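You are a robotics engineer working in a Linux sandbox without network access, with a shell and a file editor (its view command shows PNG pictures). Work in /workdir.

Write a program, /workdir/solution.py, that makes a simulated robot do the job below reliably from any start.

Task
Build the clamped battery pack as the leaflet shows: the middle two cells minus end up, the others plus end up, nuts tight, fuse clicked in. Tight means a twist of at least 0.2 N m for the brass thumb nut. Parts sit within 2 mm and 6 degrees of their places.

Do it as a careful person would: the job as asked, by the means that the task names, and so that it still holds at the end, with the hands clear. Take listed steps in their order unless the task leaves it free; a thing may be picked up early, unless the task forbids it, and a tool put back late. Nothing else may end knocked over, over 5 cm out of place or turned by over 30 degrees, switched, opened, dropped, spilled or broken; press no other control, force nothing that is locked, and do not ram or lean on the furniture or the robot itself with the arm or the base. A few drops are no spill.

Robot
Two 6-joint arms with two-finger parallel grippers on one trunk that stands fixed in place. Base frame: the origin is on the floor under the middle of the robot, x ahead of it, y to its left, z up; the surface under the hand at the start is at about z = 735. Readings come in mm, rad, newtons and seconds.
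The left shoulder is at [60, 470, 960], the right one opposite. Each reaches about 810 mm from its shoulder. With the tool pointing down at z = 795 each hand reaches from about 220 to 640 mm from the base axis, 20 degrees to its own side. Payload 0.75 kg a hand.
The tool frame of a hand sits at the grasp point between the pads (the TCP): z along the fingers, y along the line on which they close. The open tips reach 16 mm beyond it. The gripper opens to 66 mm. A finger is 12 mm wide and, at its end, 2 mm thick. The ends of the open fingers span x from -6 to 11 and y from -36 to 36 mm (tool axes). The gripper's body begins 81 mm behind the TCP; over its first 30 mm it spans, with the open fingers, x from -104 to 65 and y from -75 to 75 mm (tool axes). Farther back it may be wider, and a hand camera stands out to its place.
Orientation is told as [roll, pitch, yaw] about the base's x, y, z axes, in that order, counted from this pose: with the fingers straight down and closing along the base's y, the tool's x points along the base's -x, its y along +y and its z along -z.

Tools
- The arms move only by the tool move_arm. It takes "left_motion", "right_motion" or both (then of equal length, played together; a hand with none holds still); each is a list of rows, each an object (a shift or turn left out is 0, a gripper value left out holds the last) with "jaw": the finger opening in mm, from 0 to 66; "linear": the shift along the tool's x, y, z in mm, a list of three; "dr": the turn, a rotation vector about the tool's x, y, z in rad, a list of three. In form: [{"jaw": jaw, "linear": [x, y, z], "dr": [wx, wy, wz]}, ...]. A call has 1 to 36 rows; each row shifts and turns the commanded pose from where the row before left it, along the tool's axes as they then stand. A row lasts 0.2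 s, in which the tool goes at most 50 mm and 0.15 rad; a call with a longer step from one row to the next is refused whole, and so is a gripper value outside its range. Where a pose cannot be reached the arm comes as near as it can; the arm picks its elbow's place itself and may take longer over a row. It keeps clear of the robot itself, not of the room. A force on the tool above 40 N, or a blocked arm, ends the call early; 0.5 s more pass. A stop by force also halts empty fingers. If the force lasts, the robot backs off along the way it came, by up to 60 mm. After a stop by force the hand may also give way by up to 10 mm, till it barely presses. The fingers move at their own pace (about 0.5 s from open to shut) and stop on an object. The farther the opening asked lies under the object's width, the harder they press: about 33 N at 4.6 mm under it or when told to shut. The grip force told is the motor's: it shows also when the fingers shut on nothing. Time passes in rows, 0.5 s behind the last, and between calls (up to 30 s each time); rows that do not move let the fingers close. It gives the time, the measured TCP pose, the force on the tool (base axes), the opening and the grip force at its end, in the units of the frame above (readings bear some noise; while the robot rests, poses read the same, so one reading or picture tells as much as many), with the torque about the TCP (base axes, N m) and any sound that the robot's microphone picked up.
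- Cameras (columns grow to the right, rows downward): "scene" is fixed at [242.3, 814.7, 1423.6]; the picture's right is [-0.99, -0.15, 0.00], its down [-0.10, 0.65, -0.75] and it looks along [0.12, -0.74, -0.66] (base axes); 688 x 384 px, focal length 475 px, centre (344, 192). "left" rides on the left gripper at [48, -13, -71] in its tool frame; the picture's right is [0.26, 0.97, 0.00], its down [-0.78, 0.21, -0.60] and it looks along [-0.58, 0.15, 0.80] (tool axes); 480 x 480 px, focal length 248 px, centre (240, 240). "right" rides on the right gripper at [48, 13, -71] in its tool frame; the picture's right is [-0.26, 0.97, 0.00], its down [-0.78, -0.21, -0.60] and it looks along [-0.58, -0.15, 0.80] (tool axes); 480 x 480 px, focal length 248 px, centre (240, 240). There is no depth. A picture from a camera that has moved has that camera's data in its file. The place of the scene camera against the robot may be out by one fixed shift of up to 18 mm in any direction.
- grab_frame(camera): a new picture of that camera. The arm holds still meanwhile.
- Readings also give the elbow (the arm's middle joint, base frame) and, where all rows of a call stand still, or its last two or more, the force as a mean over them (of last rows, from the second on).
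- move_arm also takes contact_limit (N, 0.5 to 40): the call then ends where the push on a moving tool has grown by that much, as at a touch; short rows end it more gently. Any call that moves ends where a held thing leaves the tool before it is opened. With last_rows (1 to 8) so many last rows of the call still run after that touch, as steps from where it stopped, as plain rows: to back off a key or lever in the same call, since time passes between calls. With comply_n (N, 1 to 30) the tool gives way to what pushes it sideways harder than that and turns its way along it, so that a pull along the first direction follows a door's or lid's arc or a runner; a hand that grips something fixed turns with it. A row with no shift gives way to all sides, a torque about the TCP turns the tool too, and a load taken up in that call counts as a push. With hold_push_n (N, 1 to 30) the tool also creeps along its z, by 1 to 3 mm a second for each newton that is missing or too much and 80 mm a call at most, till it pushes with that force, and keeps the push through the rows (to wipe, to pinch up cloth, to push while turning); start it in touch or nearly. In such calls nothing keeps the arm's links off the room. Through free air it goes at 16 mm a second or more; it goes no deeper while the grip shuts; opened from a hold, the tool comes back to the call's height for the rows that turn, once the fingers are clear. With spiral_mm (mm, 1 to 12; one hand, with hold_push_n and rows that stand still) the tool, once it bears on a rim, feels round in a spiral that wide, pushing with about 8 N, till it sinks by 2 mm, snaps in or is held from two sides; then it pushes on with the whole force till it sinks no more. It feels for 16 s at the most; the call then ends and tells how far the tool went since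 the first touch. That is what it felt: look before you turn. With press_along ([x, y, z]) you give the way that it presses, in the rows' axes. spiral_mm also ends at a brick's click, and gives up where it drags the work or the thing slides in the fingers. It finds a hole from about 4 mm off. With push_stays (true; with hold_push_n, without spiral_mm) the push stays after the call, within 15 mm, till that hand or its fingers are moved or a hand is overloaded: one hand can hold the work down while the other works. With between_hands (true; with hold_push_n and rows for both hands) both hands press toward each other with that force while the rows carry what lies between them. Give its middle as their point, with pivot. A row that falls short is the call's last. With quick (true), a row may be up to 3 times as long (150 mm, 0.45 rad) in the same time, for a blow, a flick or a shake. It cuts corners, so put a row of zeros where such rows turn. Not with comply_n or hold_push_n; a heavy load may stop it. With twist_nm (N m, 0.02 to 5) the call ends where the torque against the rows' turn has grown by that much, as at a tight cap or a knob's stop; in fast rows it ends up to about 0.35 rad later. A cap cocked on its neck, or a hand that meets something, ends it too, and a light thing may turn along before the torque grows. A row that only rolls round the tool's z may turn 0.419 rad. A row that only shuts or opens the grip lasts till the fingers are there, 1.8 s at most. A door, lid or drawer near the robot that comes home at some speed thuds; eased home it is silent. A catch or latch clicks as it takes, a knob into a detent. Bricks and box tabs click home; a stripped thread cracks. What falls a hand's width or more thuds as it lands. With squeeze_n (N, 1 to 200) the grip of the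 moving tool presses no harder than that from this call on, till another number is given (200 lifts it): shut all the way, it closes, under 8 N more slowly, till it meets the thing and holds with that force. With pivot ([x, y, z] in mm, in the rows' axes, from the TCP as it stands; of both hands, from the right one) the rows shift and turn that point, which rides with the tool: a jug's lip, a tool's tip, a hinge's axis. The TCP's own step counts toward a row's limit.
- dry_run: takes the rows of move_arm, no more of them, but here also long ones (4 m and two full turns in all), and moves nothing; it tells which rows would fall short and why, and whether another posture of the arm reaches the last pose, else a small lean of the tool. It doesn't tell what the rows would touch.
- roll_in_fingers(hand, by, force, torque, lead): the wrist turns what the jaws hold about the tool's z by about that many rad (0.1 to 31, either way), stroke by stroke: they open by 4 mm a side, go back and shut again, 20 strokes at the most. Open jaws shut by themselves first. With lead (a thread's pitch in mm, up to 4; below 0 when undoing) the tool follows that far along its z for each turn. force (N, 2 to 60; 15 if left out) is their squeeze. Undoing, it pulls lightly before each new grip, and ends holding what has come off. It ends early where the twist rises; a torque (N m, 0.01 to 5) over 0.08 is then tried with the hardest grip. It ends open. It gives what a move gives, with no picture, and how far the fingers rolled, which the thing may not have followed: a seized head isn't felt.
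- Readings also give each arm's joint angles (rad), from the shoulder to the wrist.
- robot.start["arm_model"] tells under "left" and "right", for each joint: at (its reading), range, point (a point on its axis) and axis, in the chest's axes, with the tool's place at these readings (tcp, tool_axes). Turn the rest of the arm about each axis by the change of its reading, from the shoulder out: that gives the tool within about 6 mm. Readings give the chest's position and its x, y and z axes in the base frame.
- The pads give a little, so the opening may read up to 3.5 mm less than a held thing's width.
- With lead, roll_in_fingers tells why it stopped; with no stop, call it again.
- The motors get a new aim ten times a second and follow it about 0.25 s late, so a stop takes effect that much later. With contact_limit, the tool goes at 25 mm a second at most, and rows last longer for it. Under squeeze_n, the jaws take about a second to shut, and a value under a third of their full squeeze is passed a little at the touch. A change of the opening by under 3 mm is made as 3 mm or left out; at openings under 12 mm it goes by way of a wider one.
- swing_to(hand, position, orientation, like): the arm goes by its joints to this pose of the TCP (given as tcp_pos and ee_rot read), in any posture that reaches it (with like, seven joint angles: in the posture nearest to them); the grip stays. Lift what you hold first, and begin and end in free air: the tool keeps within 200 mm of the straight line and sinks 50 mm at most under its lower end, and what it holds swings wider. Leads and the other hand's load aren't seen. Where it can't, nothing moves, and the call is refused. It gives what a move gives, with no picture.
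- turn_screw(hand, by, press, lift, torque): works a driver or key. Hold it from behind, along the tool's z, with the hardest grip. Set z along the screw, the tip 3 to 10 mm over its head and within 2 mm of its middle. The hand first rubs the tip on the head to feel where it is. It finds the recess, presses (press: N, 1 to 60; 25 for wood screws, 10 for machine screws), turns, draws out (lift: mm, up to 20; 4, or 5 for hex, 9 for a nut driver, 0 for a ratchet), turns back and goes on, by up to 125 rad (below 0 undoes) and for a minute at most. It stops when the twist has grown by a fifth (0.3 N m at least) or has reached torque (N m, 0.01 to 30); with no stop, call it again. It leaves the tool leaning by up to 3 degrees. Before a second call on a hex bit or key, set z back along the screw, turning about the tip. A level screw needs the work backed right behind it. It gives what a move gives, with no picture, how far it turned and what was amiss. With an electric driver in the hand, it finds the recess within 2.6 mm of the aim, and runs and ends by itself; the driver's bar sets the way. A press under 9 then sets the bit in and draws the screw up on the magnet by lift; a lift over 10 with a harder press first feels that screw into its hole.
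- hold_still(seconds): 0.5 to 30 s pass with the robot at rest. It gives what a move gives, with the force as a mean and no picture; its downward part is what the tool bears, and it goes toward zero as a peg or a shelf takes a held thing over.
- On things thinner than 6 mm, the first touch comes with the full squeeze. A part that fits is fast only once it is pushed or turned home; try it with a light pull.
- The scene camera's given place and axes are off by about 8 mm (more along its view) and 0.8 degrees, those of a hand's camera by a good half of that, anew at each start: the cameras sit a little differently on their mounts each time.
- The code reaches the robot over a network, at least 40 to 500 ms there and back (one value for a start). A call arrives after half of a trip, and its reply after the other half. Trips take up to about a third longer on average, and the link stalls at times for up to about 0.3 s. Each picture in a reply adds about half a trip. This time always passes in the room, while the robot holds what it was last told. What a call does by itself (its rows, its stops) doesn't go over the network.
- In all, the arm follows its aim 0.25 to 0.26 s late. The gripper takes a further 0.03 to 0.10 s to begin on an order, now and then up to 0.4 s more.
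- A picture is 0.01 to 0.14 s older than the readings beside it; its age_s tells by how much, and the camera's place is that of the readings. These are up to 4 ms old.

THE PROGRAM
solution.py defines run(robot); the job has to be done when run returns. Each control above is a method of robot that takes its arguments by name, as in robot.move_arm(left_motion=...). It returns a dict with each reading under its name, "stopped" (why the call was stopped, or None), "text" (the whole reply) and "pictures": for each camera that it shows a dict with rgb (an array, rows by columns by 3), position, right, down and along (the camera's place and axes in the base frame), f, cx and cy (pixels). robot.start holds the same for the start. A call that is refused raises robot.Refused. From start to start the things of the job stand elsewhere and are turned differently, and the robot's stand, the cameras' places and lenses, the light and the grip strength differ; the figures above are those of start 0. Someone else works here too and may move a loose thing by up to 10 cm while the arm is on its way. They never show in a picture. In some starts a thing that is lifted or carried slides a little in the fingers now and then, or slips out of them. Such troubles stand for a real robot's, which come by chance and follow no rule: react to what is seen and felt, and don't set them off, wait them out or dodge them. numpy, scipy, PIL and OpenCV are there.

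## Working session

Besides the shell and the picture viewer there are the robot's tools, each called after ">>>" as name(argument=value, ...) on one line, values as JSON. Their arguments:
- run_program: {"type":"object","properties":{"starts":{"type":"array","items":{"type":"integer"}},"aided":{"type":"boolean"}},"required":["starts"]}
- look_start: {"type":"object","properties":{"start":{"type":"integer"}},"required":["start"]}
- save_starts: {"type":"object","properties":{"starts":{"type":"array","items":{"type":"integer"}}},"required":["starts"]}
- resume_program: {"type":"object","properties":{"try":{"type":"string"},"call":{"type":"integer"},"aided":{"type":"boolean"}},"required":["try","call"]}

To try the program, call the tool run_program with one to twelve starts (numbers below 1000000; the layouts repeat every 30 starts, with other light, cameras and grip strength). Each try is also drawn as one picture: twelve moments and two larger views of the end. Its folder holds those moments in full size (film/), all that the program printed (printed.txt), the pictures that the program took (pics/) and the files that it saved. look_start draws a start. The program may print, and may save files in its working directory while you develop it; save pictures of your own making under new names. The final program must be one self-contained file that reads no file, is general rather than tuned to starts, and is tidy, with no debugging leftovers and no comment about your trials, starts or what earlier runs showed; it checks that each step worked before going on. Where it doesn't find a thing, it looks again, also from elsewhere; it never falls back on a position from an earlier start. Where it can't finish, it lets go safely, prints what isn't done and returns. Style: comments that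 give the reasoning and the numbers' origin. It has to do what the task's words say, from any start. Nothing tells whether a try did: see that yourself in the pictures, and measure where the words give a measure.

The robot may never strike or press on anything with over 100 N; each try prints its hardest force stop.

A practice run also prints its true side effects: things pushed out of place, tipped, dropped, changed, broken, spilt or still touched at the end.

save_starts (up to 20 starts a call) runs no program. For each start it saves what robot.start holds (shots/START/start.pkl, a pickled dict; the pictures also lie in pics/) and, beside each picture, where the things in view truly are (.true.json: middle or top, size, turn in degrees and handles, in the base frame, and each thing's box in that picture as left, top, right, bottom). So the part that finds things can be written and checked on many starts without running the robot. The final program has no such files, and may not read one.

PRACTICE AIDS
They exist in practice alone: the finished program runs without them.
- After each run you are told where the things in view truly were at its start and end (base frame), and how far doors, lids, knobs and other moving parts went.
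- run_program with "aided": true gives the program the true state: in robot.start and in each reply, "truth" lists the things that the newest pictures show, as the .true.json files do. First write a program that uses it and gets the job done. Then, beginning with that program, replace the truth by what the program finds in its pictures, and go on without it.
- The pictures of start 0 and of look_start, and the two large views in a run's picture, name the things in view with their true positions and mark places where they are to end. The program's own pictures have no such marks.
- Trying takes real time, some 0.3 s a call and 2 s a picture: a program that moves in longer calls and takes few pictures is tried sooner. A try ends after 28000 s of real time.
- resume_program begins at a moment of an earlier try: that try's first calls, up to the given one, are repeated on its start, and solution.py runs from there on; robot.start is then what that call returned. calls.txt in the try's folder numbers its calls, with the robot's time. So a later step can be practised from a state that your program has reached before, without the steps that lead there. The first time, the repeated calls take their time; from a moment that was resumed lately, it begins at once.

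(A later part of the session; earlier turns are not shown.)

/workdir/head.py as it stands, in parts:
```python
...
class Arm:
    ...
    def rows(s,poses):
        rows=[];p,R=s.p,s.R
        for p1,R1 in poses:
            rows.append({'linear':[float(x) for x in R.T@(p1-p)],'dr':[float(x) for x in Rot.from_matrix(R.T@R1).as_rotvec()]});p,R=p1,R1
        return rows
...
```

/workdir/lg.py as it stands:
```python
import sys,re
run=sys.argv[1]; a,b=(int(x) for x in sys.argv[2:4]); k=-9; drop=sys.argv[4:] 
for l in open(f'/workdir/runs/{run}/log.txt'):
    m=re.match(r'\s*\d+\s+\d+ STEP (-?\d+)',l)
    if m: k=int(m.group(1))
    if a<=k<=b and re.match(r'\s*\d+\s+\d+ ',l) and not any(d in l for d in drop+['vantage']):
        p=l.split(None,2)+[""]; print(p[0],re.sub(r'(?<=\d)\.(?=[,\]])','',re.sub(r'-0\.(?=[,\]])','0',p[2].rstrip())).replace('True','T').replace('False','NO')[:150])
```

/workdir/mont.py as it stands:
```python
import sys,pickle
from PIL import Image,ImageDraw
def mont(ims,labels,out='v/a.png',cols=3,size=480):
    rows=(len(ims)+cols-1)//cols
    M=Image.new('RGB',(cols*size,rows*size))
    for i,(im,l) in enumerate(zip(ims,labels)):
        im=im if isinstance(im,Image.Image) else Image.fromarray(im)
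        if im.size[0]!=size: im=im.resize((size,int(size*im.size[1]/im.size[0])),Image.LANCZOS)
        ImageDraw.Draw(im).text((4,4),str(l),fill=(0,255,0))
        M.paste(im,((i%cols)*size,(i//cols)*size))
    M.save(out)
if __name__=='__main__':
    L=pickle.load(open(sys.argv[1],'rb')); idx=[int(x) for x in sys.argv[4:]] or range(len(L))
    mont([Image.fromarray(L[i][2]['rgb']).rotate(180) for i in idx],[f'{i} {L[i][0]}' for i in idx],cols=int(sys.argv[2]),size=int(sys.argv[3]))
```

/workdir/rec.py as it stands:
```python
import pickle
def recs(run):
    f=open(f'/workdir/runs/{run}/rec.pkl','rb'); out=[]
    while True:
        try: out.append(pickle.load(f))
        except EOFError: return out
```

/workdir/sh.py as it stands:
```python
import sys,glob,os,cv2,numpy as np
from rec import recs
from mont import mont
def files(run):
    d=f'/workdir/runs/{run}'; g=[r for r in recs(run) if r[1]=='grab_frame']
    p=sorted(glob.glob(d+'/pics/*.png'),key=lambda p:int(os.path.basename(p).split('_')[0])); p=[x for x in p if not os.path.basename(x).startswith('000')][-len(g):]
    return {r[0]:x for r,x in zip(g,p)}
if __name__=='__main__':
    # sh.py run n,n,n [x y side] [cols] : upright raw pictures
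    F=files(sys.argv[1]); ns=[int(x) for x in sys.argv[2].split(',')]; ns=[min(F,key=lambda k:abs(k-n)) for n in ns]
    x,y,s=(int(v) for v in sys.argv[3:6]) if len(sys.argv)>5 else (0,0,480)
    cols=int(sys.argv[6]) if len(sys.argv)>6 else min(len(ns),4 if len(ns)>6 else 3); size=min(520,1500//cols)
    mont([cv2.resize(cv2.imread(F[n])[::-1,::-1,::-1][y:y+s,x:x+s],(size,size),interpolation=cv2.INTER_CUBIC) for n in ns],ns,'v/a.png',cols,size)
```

View /workdir/v/a.png

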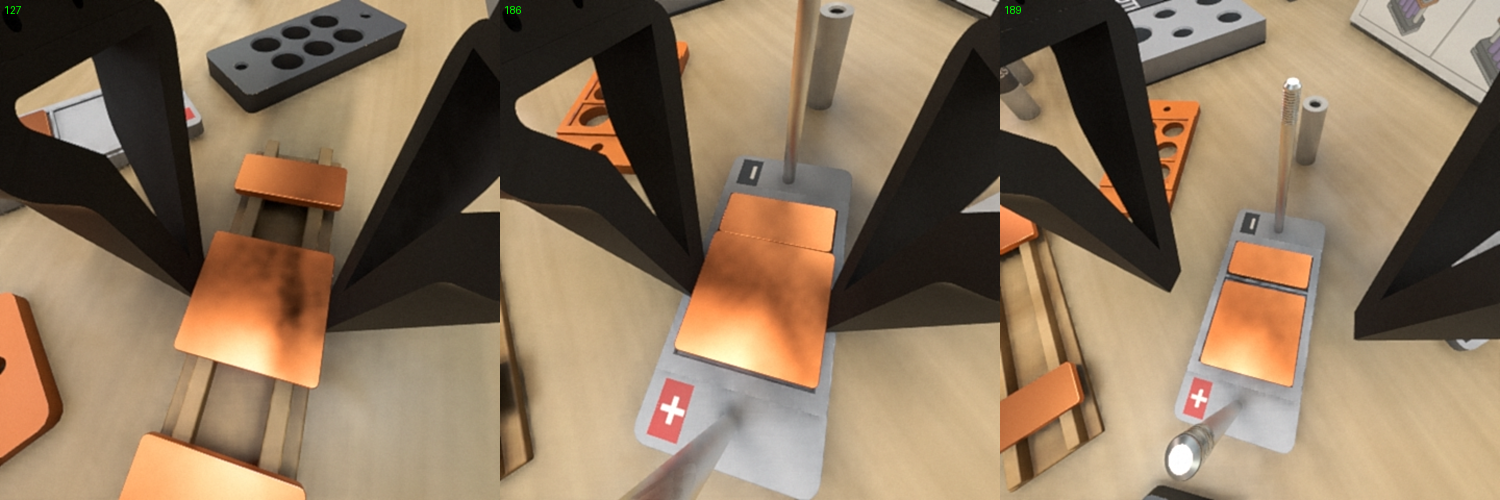

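View /workdir/v/b.png

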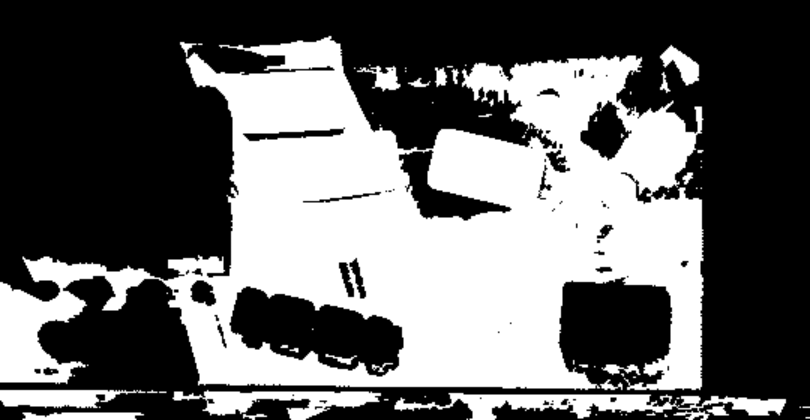

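```bash
cd /workdir && export OMP_NUM_THREADS=1 OPENBLAS_NUM_THREADS=1 && cat > tr.py <<'EOF'
"""tr.py run n,n word : truth at these calls"""
import sys
from rec import recs
R={r[0]:r for r in recs(sys.argv[1])}
for n in map(int,sys.argv[2].split(',')):
    T=R[n][3].get('truth') or []
    print(n,R[n][1],'; '.join(f"{t['name']} {t['centre']} y{t['yaw']} t{t['tilt']}" for t in T if any(w in t['name'] for w in sys.argv[3:])))
EOF
python3 tr.py 033_start19 186,189,196,197,260 wide base; python3 lg.py 033_start15 8 8 | tail -22; python3 tr.py 033_start15 335,336 "pack cell"; python3 sh.py 033_start14 12,16,20,24,28,32,40,50 2>&1 | tail -1
```

```text
186 grab_frame pack base [459.0, 100.0, 786.0] y-134.0 t0; wide copper plate [333.0, 234.0, 749.0] y-87.0 t0; wide copper plate [452.0, 91.0, 752.0] y45.0 t0
189 grab_frame pack base [459.0, 100.0, 786.0] y-134.0 t0; wide copper plate [333.0, 234.0, 749.0] y-87.0 t0; wide copper plate [450.0, 90.0, 748.0] y47.0 t3
196 move_arm pack base [459.0, 100.0, 786.0] y-134.0 t0; wide copper plate [333.0, 234.0, 749.0] y-87.0 t0; wide copper plate [450.0, 90.0, 748.0] y47.0 t3
197 grab_frame pack base [459.0, 100.0, 786.0] y-134.0 t0; wide copper plate [333.0, 234.0, 749.0] y-87.0 t0; wide copper plate [450.0, 90.0, 748.0] y47.0 t3
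260 swing_to pack base [459.0, 99.0, 786.0] y-134.0 t0; wide copper plate [333.0, 234.0, 749.0] y-87.0 t0; wide copper plate [451.0, 91.0, 747.0] y46.0 t0
320 picked T cell:1.00/0.89 [0.4,-0.7,3.2]
321 held T cell:0.95/0.89 [-0.1,0,0.2,0,0.1,0]
325 held T cell:0.95/0.89 [0,0,0,0,0,0]
325 pack T cell:0.95/0.89 lowe:0.79/0.53 [0.1,0.1,1,0,-0.1,0]
325 miss [-56.2,-23.7,108.3] [0.3,0.3,-0.3]
328 held T cell:0.98/0.89 [0,0.1,-0.1,0,0,0]
328 pack T cell:0.98/0.89 lowe:0.97/0.30 [0.3,0.3,-0.1,0,0,0]
328 miss [-1.1,0.4,39.9] [0.3,0.4,-0.3]
329 land T 1 [0.4,-0.5,-0.5] F [3.1,-2.5,1.9]
330 line z76.0 [-0.2,0.2,-1.9] F [0.9,-0.6,2]
331 line z72.1 [0.5,0,1.5] F [5,-3.8,-0.5]
332 line z68.3 [0.6,-0.3,3.9] F [-1.4,2.7,8.1]
332 sink T
333 grip 23.60 24.10
336 pack T lowe:0.89/0.38 lowe:0.88/0.38 [-0.5,0,-0.5,0,0.1,0]
336 offset cell cell:0.96/1.00 [0.3,0.9,6.9] [-0.5,0.6,0]
336 FORGET cell [399.3,65.1,780.8]
336 NOT SEATED cell, plus end up
346 pack T cell:0.96/1.00 lowe:0.82/0.53 [0.4,-1.2,0.5,0.1,0.1,-0.1]
346 pack T cell:0.88/0.73 lowe:0.88/0.51 [-0.4,1,-0.4,0,0,-0.3]
346 pack T cell:0.90/0.95 lowe:0.94/0.52 [0.3,-0.2,0.7,0,-0.1,0.2]
346 offset cell cell:0.88/0.74 [-0.4,0.8,1.5] [-0.6,0.1,-6.7]
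335 grab_frame pack cell [392.0, 118.0, 781.0] y-130.0 t0; pack cell [375.0, 73.0, 781.0] y57.0 t0; pack cell [405.0, 86.0, 781.0] y-57.0 t180; pack cell [383.0, 96.0, 781.0] y-102.0 t180; pack cell [415.0, 108.0, 781.0] y-128.0 t0; pack cell [397.0, 64.0, 781.0] y169.0 t0
336 move_arm pack cell [392.0, 118.0, 781.0] y-130.0 t0; pack cell [375.0, 73.0, 781.0] y57.0 t0; pack cell [405.0, 86.0, 781.0] y-57.0 t180; pack cell [383.0, 96.0, 781.0] y-102.0 t180; pack cell [415.0, 108.0, 781.0] y-128.0 t0; pack cell [397.0, 64.0, 781.0] y169.0 t0
```

```bash
cd /workdir && export OMP_NUM_THREADS=1 OPENBLAS_NUM_THREADS=1 && cat > m41.py <<'EOF'
from rec import recs
import numpy as np,glob,sys
np.set_printoptions(suppress=True,precision=2,linewidth=200)
out={}
for run in [d.split('/')[-1] for p in sys.argv[1:] for d in glob.glob(f'runs/{p}*')]:
    R=recs(run); prev=None; last=None
    for n,name,kw,rep in R:
        if name=='move_arm':
            side='left' if 'left_motion' in kw else 'right'; rows=kw[side+'_motion']
            if len(rows)==1 and 'linear' not in rows[0] and rows[0]['jaw']>0 and n>62:
                d=np.array(rep[side+'_tcp_pos'])-prev[side+'_tcp_pos']
                out.setdefault(('plate' if 43<prev[side+'_gripper_width']<47 else 'other'),[]).append(np.r_[np.hypot(*d[:2]),d[2],rep[side+'_joint angles'][3]])
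        if 'left_tcp_pos' in rep: prev=rep
for k,v in out.items(): v=np.array(v); print(k,len(v),np.percentile(v[:,0],[25,50,75,90])); 
print(np.array(out['plate']).T)
EOF
python3 m41.py 033 018; grep -h "land" runs/033*/log.txt | awk '{print $4,$5}' | sort | uniq -c
```

```text
plate 40 [0.44 0.67 0.91 1.64]
other 136 [0.22 0.5  0.85 1.23]
[[ 0.76  1.63  0.2   0.1   0.64  0.1   0.57  0.94  1.27  0.5   0.7   1.25  0.99  0.41  0.51  0.67  0.32  2.36  0.14  2.31  0.14  0.9   0.45  0.45  0.63  0.2   0.1   0.32  0.71  0.71  0.51  0.85
   0.67  0.51  0.82  0.71  2.2   1.78  0.72  1.3 ]
 [-0.5  -0.4  -0.4  -0.5  -0.2  -0.1  -1.3   0.1  -2.5  -1.9  -0.9  -0.5  -2.2  -0.5  -0.9  -0.6  -0.7  -3.3  -0.3  -8.9  -0.6  -1.1  -0.5  -0.3  -0.9  -0.9   0.   -0.8  -2.6  -0.9  -0.5  -1.9
  -0.5  -0.8  -0.9  -1.4  -5.1  -3.5  -0.7  -2.5 ]
 [ 1.27  1.31  1.02  1.45  1.47  1.18  1.11  1.09  1.1   1.07  1.58  1.61  1.33  1.42  1.43  1.26  1.27  1.05  1.12  0.84  0.87  1.92  1.76  1.81  1.66  1.09  0.81  0.98  0.67  1.55  1.4   1.4
   1.58  1.53  1.54  1.48  0.84  0.68  0.69  0.7 ]]
      4 False 4
     11 False 6
     70 True 1
     38 True 2
     22 True 3
     14 True 4
      4 True 5
      4 True 6
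```

```bash
cd /workdir && export OMP_NUM_THREADS=1 OPENBLAS_NUM_THREADS=1 && python3 lg.py 033_start17 7 10 land line grip miss "pack T" "held T" | cut -c1-150; python3 tr.py 033_start17 277,279,298,301,370,375 "pack cell" sleeve | cut -c1-600; python3 sh.py 033_start17 277,298,301,370
```

```text
266 STEP 7 cell, plus end up
266 pick cell [359.1,-18.4,771.6] left cost 1.38 w 18.00 lean 0 to [430.5,78.1,748.8]
276 picked T cell:0.93/0.68 [1.3,-1,-1.7]
279 !! move_arm stopped in row 11 (left hand): the held thing left the tool; the commanded pose is now the measured one
279 RECOVER the left arm stopped in row 11 (left hand): the held thing left the tool; the commanded po
279 FORGET cell [395.1,61.3,883.2]
285 FINDPACK [-0.1,1.2,-0.2,0,0.1,1]
295 offset cell cell:0.35/0.80 None None
295 FORGET cell [431.6,77.4,781.7]
295 NOT SEATED cell, plus end up
295 SEARCH cell
301 FORGET sleeve [313.1,105.8,758]
301 pick cell [351.3,-59.7,771.6] left cost 2.77 w 18.00 lean 10 to [431.9,77.7,749.1]
309 picked T cell:0.89/0.67 [1.7,-0.6,-0.5]
322 sink T
326 offset cell cell:0.99/0.73 [0.7,0.3,-1.4] [0.9,0.9,0]
326 STEP 8 cell, plus end up
326 pick cell [324.8,142.4,744] left cost 29.39 w 18.00 lean 49 to [409,320,735]
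334 picked T cell:0.91/0.77 [-0.9,-1.7,-0.3]
334 set_down [409,320,735] -113
343 pick cell [408.8,320.3,767.6] left cost 6.53 w 18.00 lean 0 to [456.1,78.7,748.9]
350 picked T cell:0.89/0.92 [0.3,0.4,0.1]
363 sink T
367 offset cell cell:0.99/0.76 [-0.7,-0.2,-0.1] [-0.8,-0.4,0]
367 STEP 9 sleeve
367 pick sleeve [367.2,180.1,758] left cost 1.53 w 16.00 lean 0 to [443,152.3,760.8]
370 FORGET sleeve [367.2,180.1,758]
370 picked NO slee:0.60/0.52 [0,0,0]
370 SEARCH sleeve
377 pick sleeve [298,111.7,758] left cost 1.36 w 16.00 lean 0 to [443,152.3,760.8]
384 picked T slee:0.86/0.81 [-0.1,1,-0.9]
405 sink T
409 offset sleeve slee:0.81/0.71 [-0.2,-0.1,-0.1] [-0.5,-0.2,0]
409 STEP 10 sleeve
409 pick sleeve [362.9,376.2,743] left cost 16.37 w 16.00 lean 36 to [361,284,735]
416 picked T slee:0.97/0.85 [1.5,0.6,-1.3]
416 set_down [361,284,735] -68
425 pick sleeve [363,285.1,758] left cost 1.27 w 16.00 lean 0 to [442.8,52.8,759.5]
434 picked T slee:0.90/0.84 [-0.1,-0.7,-0.2]
444 sink NO
459 sink T
463 offset sleeve slee:0.86/0.74 [0.1,1.4,0.5] [-0.5,0,0]
277 grab_frame pack cell [432.0, 125.0, 781.0] y-114.0 t0; pack cell [361.0, -20.0, 798.0] y-99.0 t1; pack cell [456.0, 101.0, 781.0] y-11.0 t180; pack cell [431.0, 102.0, 781.0] y-146.0 t180; pack cell [455.0, 125.0, 781.0] y-121.0 t0; pack cell [352.0, -61.0, 771.0] y-101.0 t0; spacer sleeve [314.0, 105.0, 758.0] y-3.0 t0; spacer sleeve [368.0, 180.0, 758.0] y156.0 t0
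279 move_arm pack cell [432.0, 125.0, 781.0] y-113.0 t0; pack cell [326.0, 142.0, 744.0] y-38.0 t90; pack cell [456.0, 101.0, 781.0] y-11.0 t180; pack cell [432.0, 101.0, 781.0] y-145.0 t180; pack cell [456.0, 125.0, 781.0] y-120.0 t0; pack cell [352.0, -61.0, 771.0] y-101.0 t0; spacer sleeve [298.0, 112.0, 758.0] y28.0 t0; spacer sleeve [368.0, 180.0, 758.0] y156.0 t0
298 grab_frame pack cell [432.0, 125.0, 781.0] y-113.0 t0; pack cell [326.0, 142.0, 744.0] y-38.0 t90; pack cell [456.0, 101.0, 781.0] y-11.0 t180; pack cell [432.0, 101.0, 781.0] y-145.0 t180; pack cell [456.0, 125.0, 781.0] y-120.0 t0; pack cell [352.0, -61.0, 771.0] y-101.0 t0; spacer sleeve [298.0, 112.0, 758.0] y28.0 t0; spacer sleeve [368.0, 180.0, 758.0] y156.0 t0
301 grab_frame pack cell [432.0, 125.0, 781.0] y-113.0 t0; pack cell [326.0, 142.0, 744.0] y-38.0 t90; pack cell [456.0, 101.0, 781.0] y-11.0 t180; pack cell [432.0, 101.0, 781.0] y-145.0 t180; pack cell [456.0, 125.0, 781.0] y-120.0 t0; pack cell [352.0, -61.0, 771.0] y-101.0 t0; spacer sleeve [298.0, 112.0, 758.0] y28.0 t0; spacer sleeve [368.0, 180.0, 758.0] y156.0 t0
370 grab_frame pack cell [432.0, 125.0, 781.0] y-113.0 t0; pack cell [456.0, 78.0, 781.0] y106.0 t0; pack cell [456.0, 101.0, 781.0] y-13.0 t180; pack cell [432.0, 101.0, 781.0] y-145.0 t180; pack cell [456.0, 125.0, 781.0] y-121.0 t0; pack cell [432.0, 78.0, 781.0] y-137.0 t0; spacer sleeve [298.0, 112.0, 758.0] y28.0 t0; spacer sleeve [365.0, 375.0, 743.0] y87.0 t90
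375 move_arm pack cell [432.0, 125.0, 781.0] y-113.0 t0; pack cell [456.0, 78.0, 781.0] y106.0 t0; pack cell [456.0, 101.0, 781.0] y-13.0 t180; pack cell [432.0, 101.0, 781.0] y-145.0 t180; pack cell [456.0, 125.0, 781.0] y-121.0 t0; pack cell [432.0, 78.0, 781.0] y-137.0 t0; spacer sleeve [298.0, 112.0, 758.0] y28.0 t0; spacer sleeve [365.0, 375.0, 743.0] y87.0 t90
```

View /workdir/v/a.png

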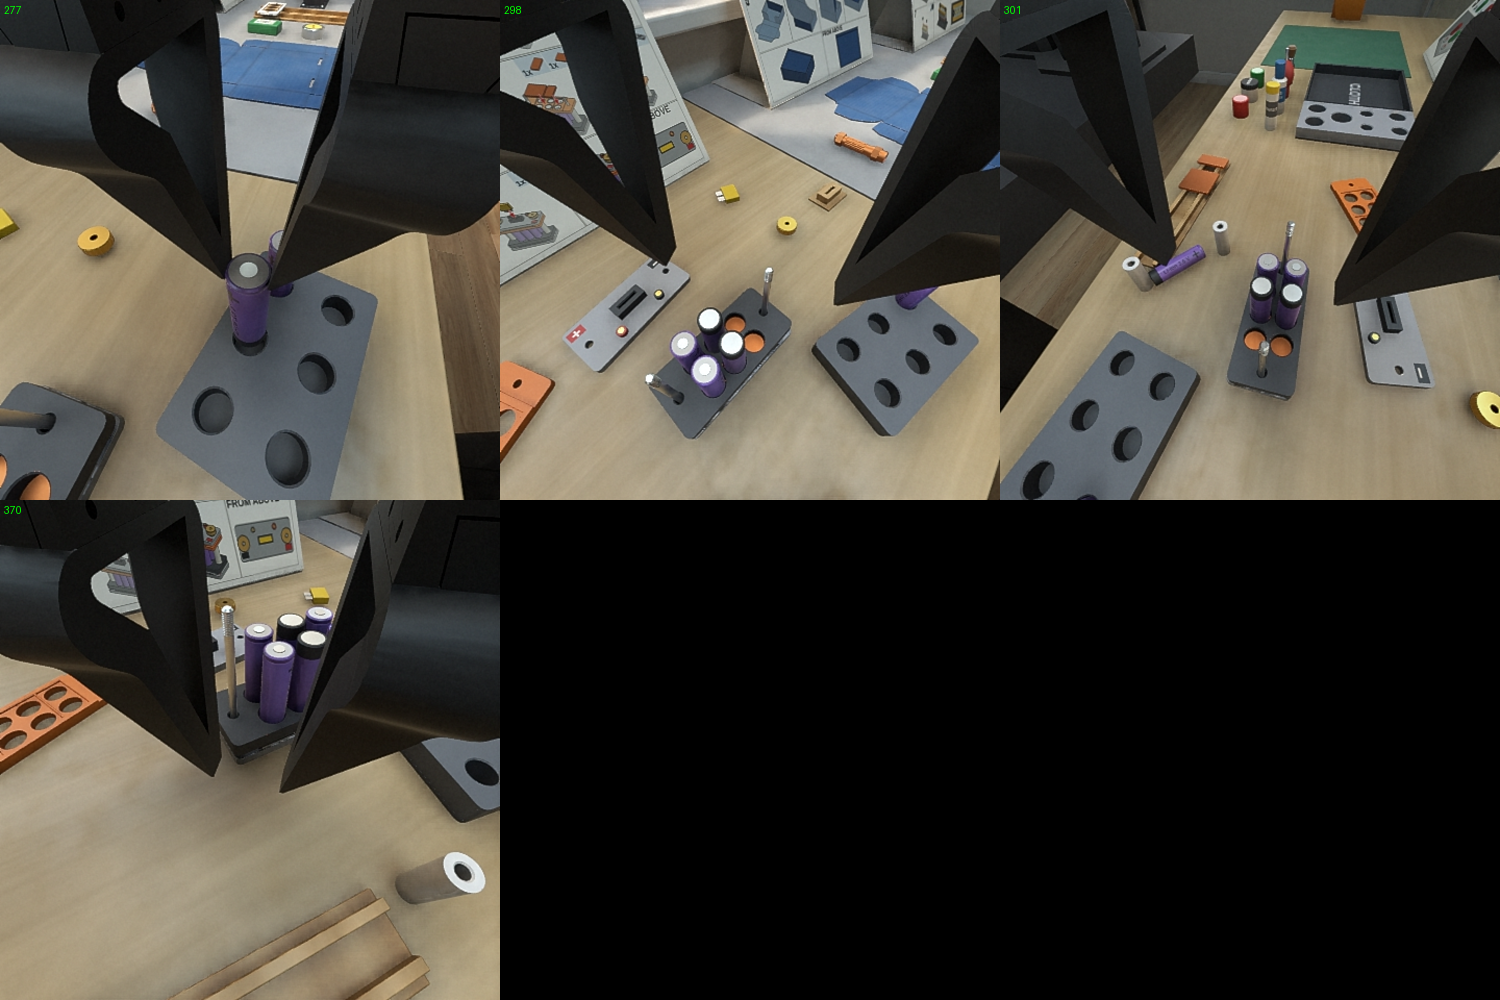

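```bash
cd /workdir && export OMP_NUM_THREADS=1 OPENBLAS_NUM_THREADS=1 && python3 lg.py 033_start18 1 1 | head -12; python3 lg.py 033_start16 11 11 | head -9; python3 tr.py 033_start17 329,332,333,334,335,336,337,338,339,340,343 sleeve | cut -c1-200;  python3 - <<'EOF'
import subprocess,cv2,numpy as np
ims=[]
for run,ns in (('033_start18','123,125'),('033_start16','423,425'),('033_start17','275,277')):
    subprocess.run(['python3','sh.py',run,ns,'130','160','240','2']); im=cv2.imread('v/a.png'); ims.append(cv2.resize(im,(800,400)))
cv2.imwrite('v/a.png',np.vstack(ims))
EOF
```

```text
113 STEP 1 wide plate into the base
113 pick wide plate [317.9,274.8,749] left cost 3.29 w 46.00 lean 10 to [347.8,73.2,750.4]
118 land T 1 [0.2,0,-0.2] F [0.2,-0.8,3.6]
119 grip 0.00 45.20
120 held T wide:0.91/1.00 [-0.5,0.2,-0.5,-0.3,0.2,-0.3]
121 picked T wide:0.91/1.00 [0.7,-0.3,-0.3]
122 held T wide:0.96/1.00 [0,0,0,-0.1,0.2,-0.1]
125 held T wide:0.90/1.00 [-0.5,-0.2,5.5,0.1,1,0.3]
125 pack T base:0.63/0.72 base:0.84/0.70 [0.5,-0.2,0.5,-0.1,-0.1,-0.1]
125 miss [-41,-72,106.3] [-0.2,-1,0.2]
128 held T wide:0.91/1.00 [-0.8,0.1,0.5,0.1,1.5,-0.1]
128 pack T wide:0.91/1.00 base:0.92/0.68 [-0.7,-0.1,-0.1,0.1,0.1,0]
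411 STEP 11 upper frame
411 pick upper frame [546.1,298.5,739.5] left cost 1.03 w 56.00 lean 0 to [335.7,44.8,805.3]
418 land T 3 [-0.4,-0.2,-0.2] F [-9.6,3.3,3.3]
419 grip 0.00 55.20
420 held T uppe:0.94/0.97 [0,0.1,-0.3,0.1,0.1,-0.1]
421 picked T uppe:0.94/0.97 [1.4,-0.2,0.2]
422 held T uppe:0.92/0.97 [0,0,0,0.1,0,0]
425 held T uppe:0.91/0.98 [-0.1,0,6.3,-0.1,-0.2,0]
425 pack T lowe:0.92/0.36 rods:0.54/0.08 [0,0.4,1.3,-0.1,0,0.2]
329 grab_frame spacer sleeve [298.0, 112.0, 758.0] y28.0 t0; spacer sleeve [359.0, 232.0, 743.0] y87.0 t90
332 move_arm spacer sleeve [298.0, 112.0, 758.0] y28.0 t0; spacer sleeve [365.0, 375.0, 743.0] y87.0 t90
333 grab_frame spacer sleeve [298.0, 112.0, 758.0] y28.0 t0; spacer sleeve [365.0, 375.0, 743.0] y87.0 t90
334 move_arm spacer sleeve [298.0, 112.0, 758.0] y28.0 t0; spacer sleeve [365.0, 375.0, 743.0] y87.0 t90
335 swing_to spacer sleeve [298.0, 112.0, 758.0] y28.0 t0; spacer sleeve [365.0, 375.0, 743.0] y87.0 t90
336 move_arm spacer sleeve [298.0, 112.0, 758.0] y28.0 t0; spacer sleeve [365.0, 375.0, 743.0] y87.0 t90
337 move_arm spacer sleeve [298.0, 112.0, 758.0] y28.0 t0; spacer sleeve [365.0, 375.0, 743.0] y87.0 t90
338 grab_frame spacer sleeve [298.0, 112.0, 758.0] y28.0 t0; spacer sleeve [365.0, 375.0, 743.0] y87.0 t90
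339 move_arm spacer sleeve [298.0, 112.0, 758.0] y28.0 t0; spacer sleeve [365.0, 375.0, 743.0] y87.0 t90
340 move_arm spacer sleeve [298.0, 112.0, 758.0] y28.0 t0; spacer sleeve [365.0, 375.0, 743.0] y87.0 t90
343 grab_frame spacer sleeve [298.0, 112.0, 758.0] y28.0 t0; spacer sleeve [365.0, 375.0, 743.0] y87.0 t90
```

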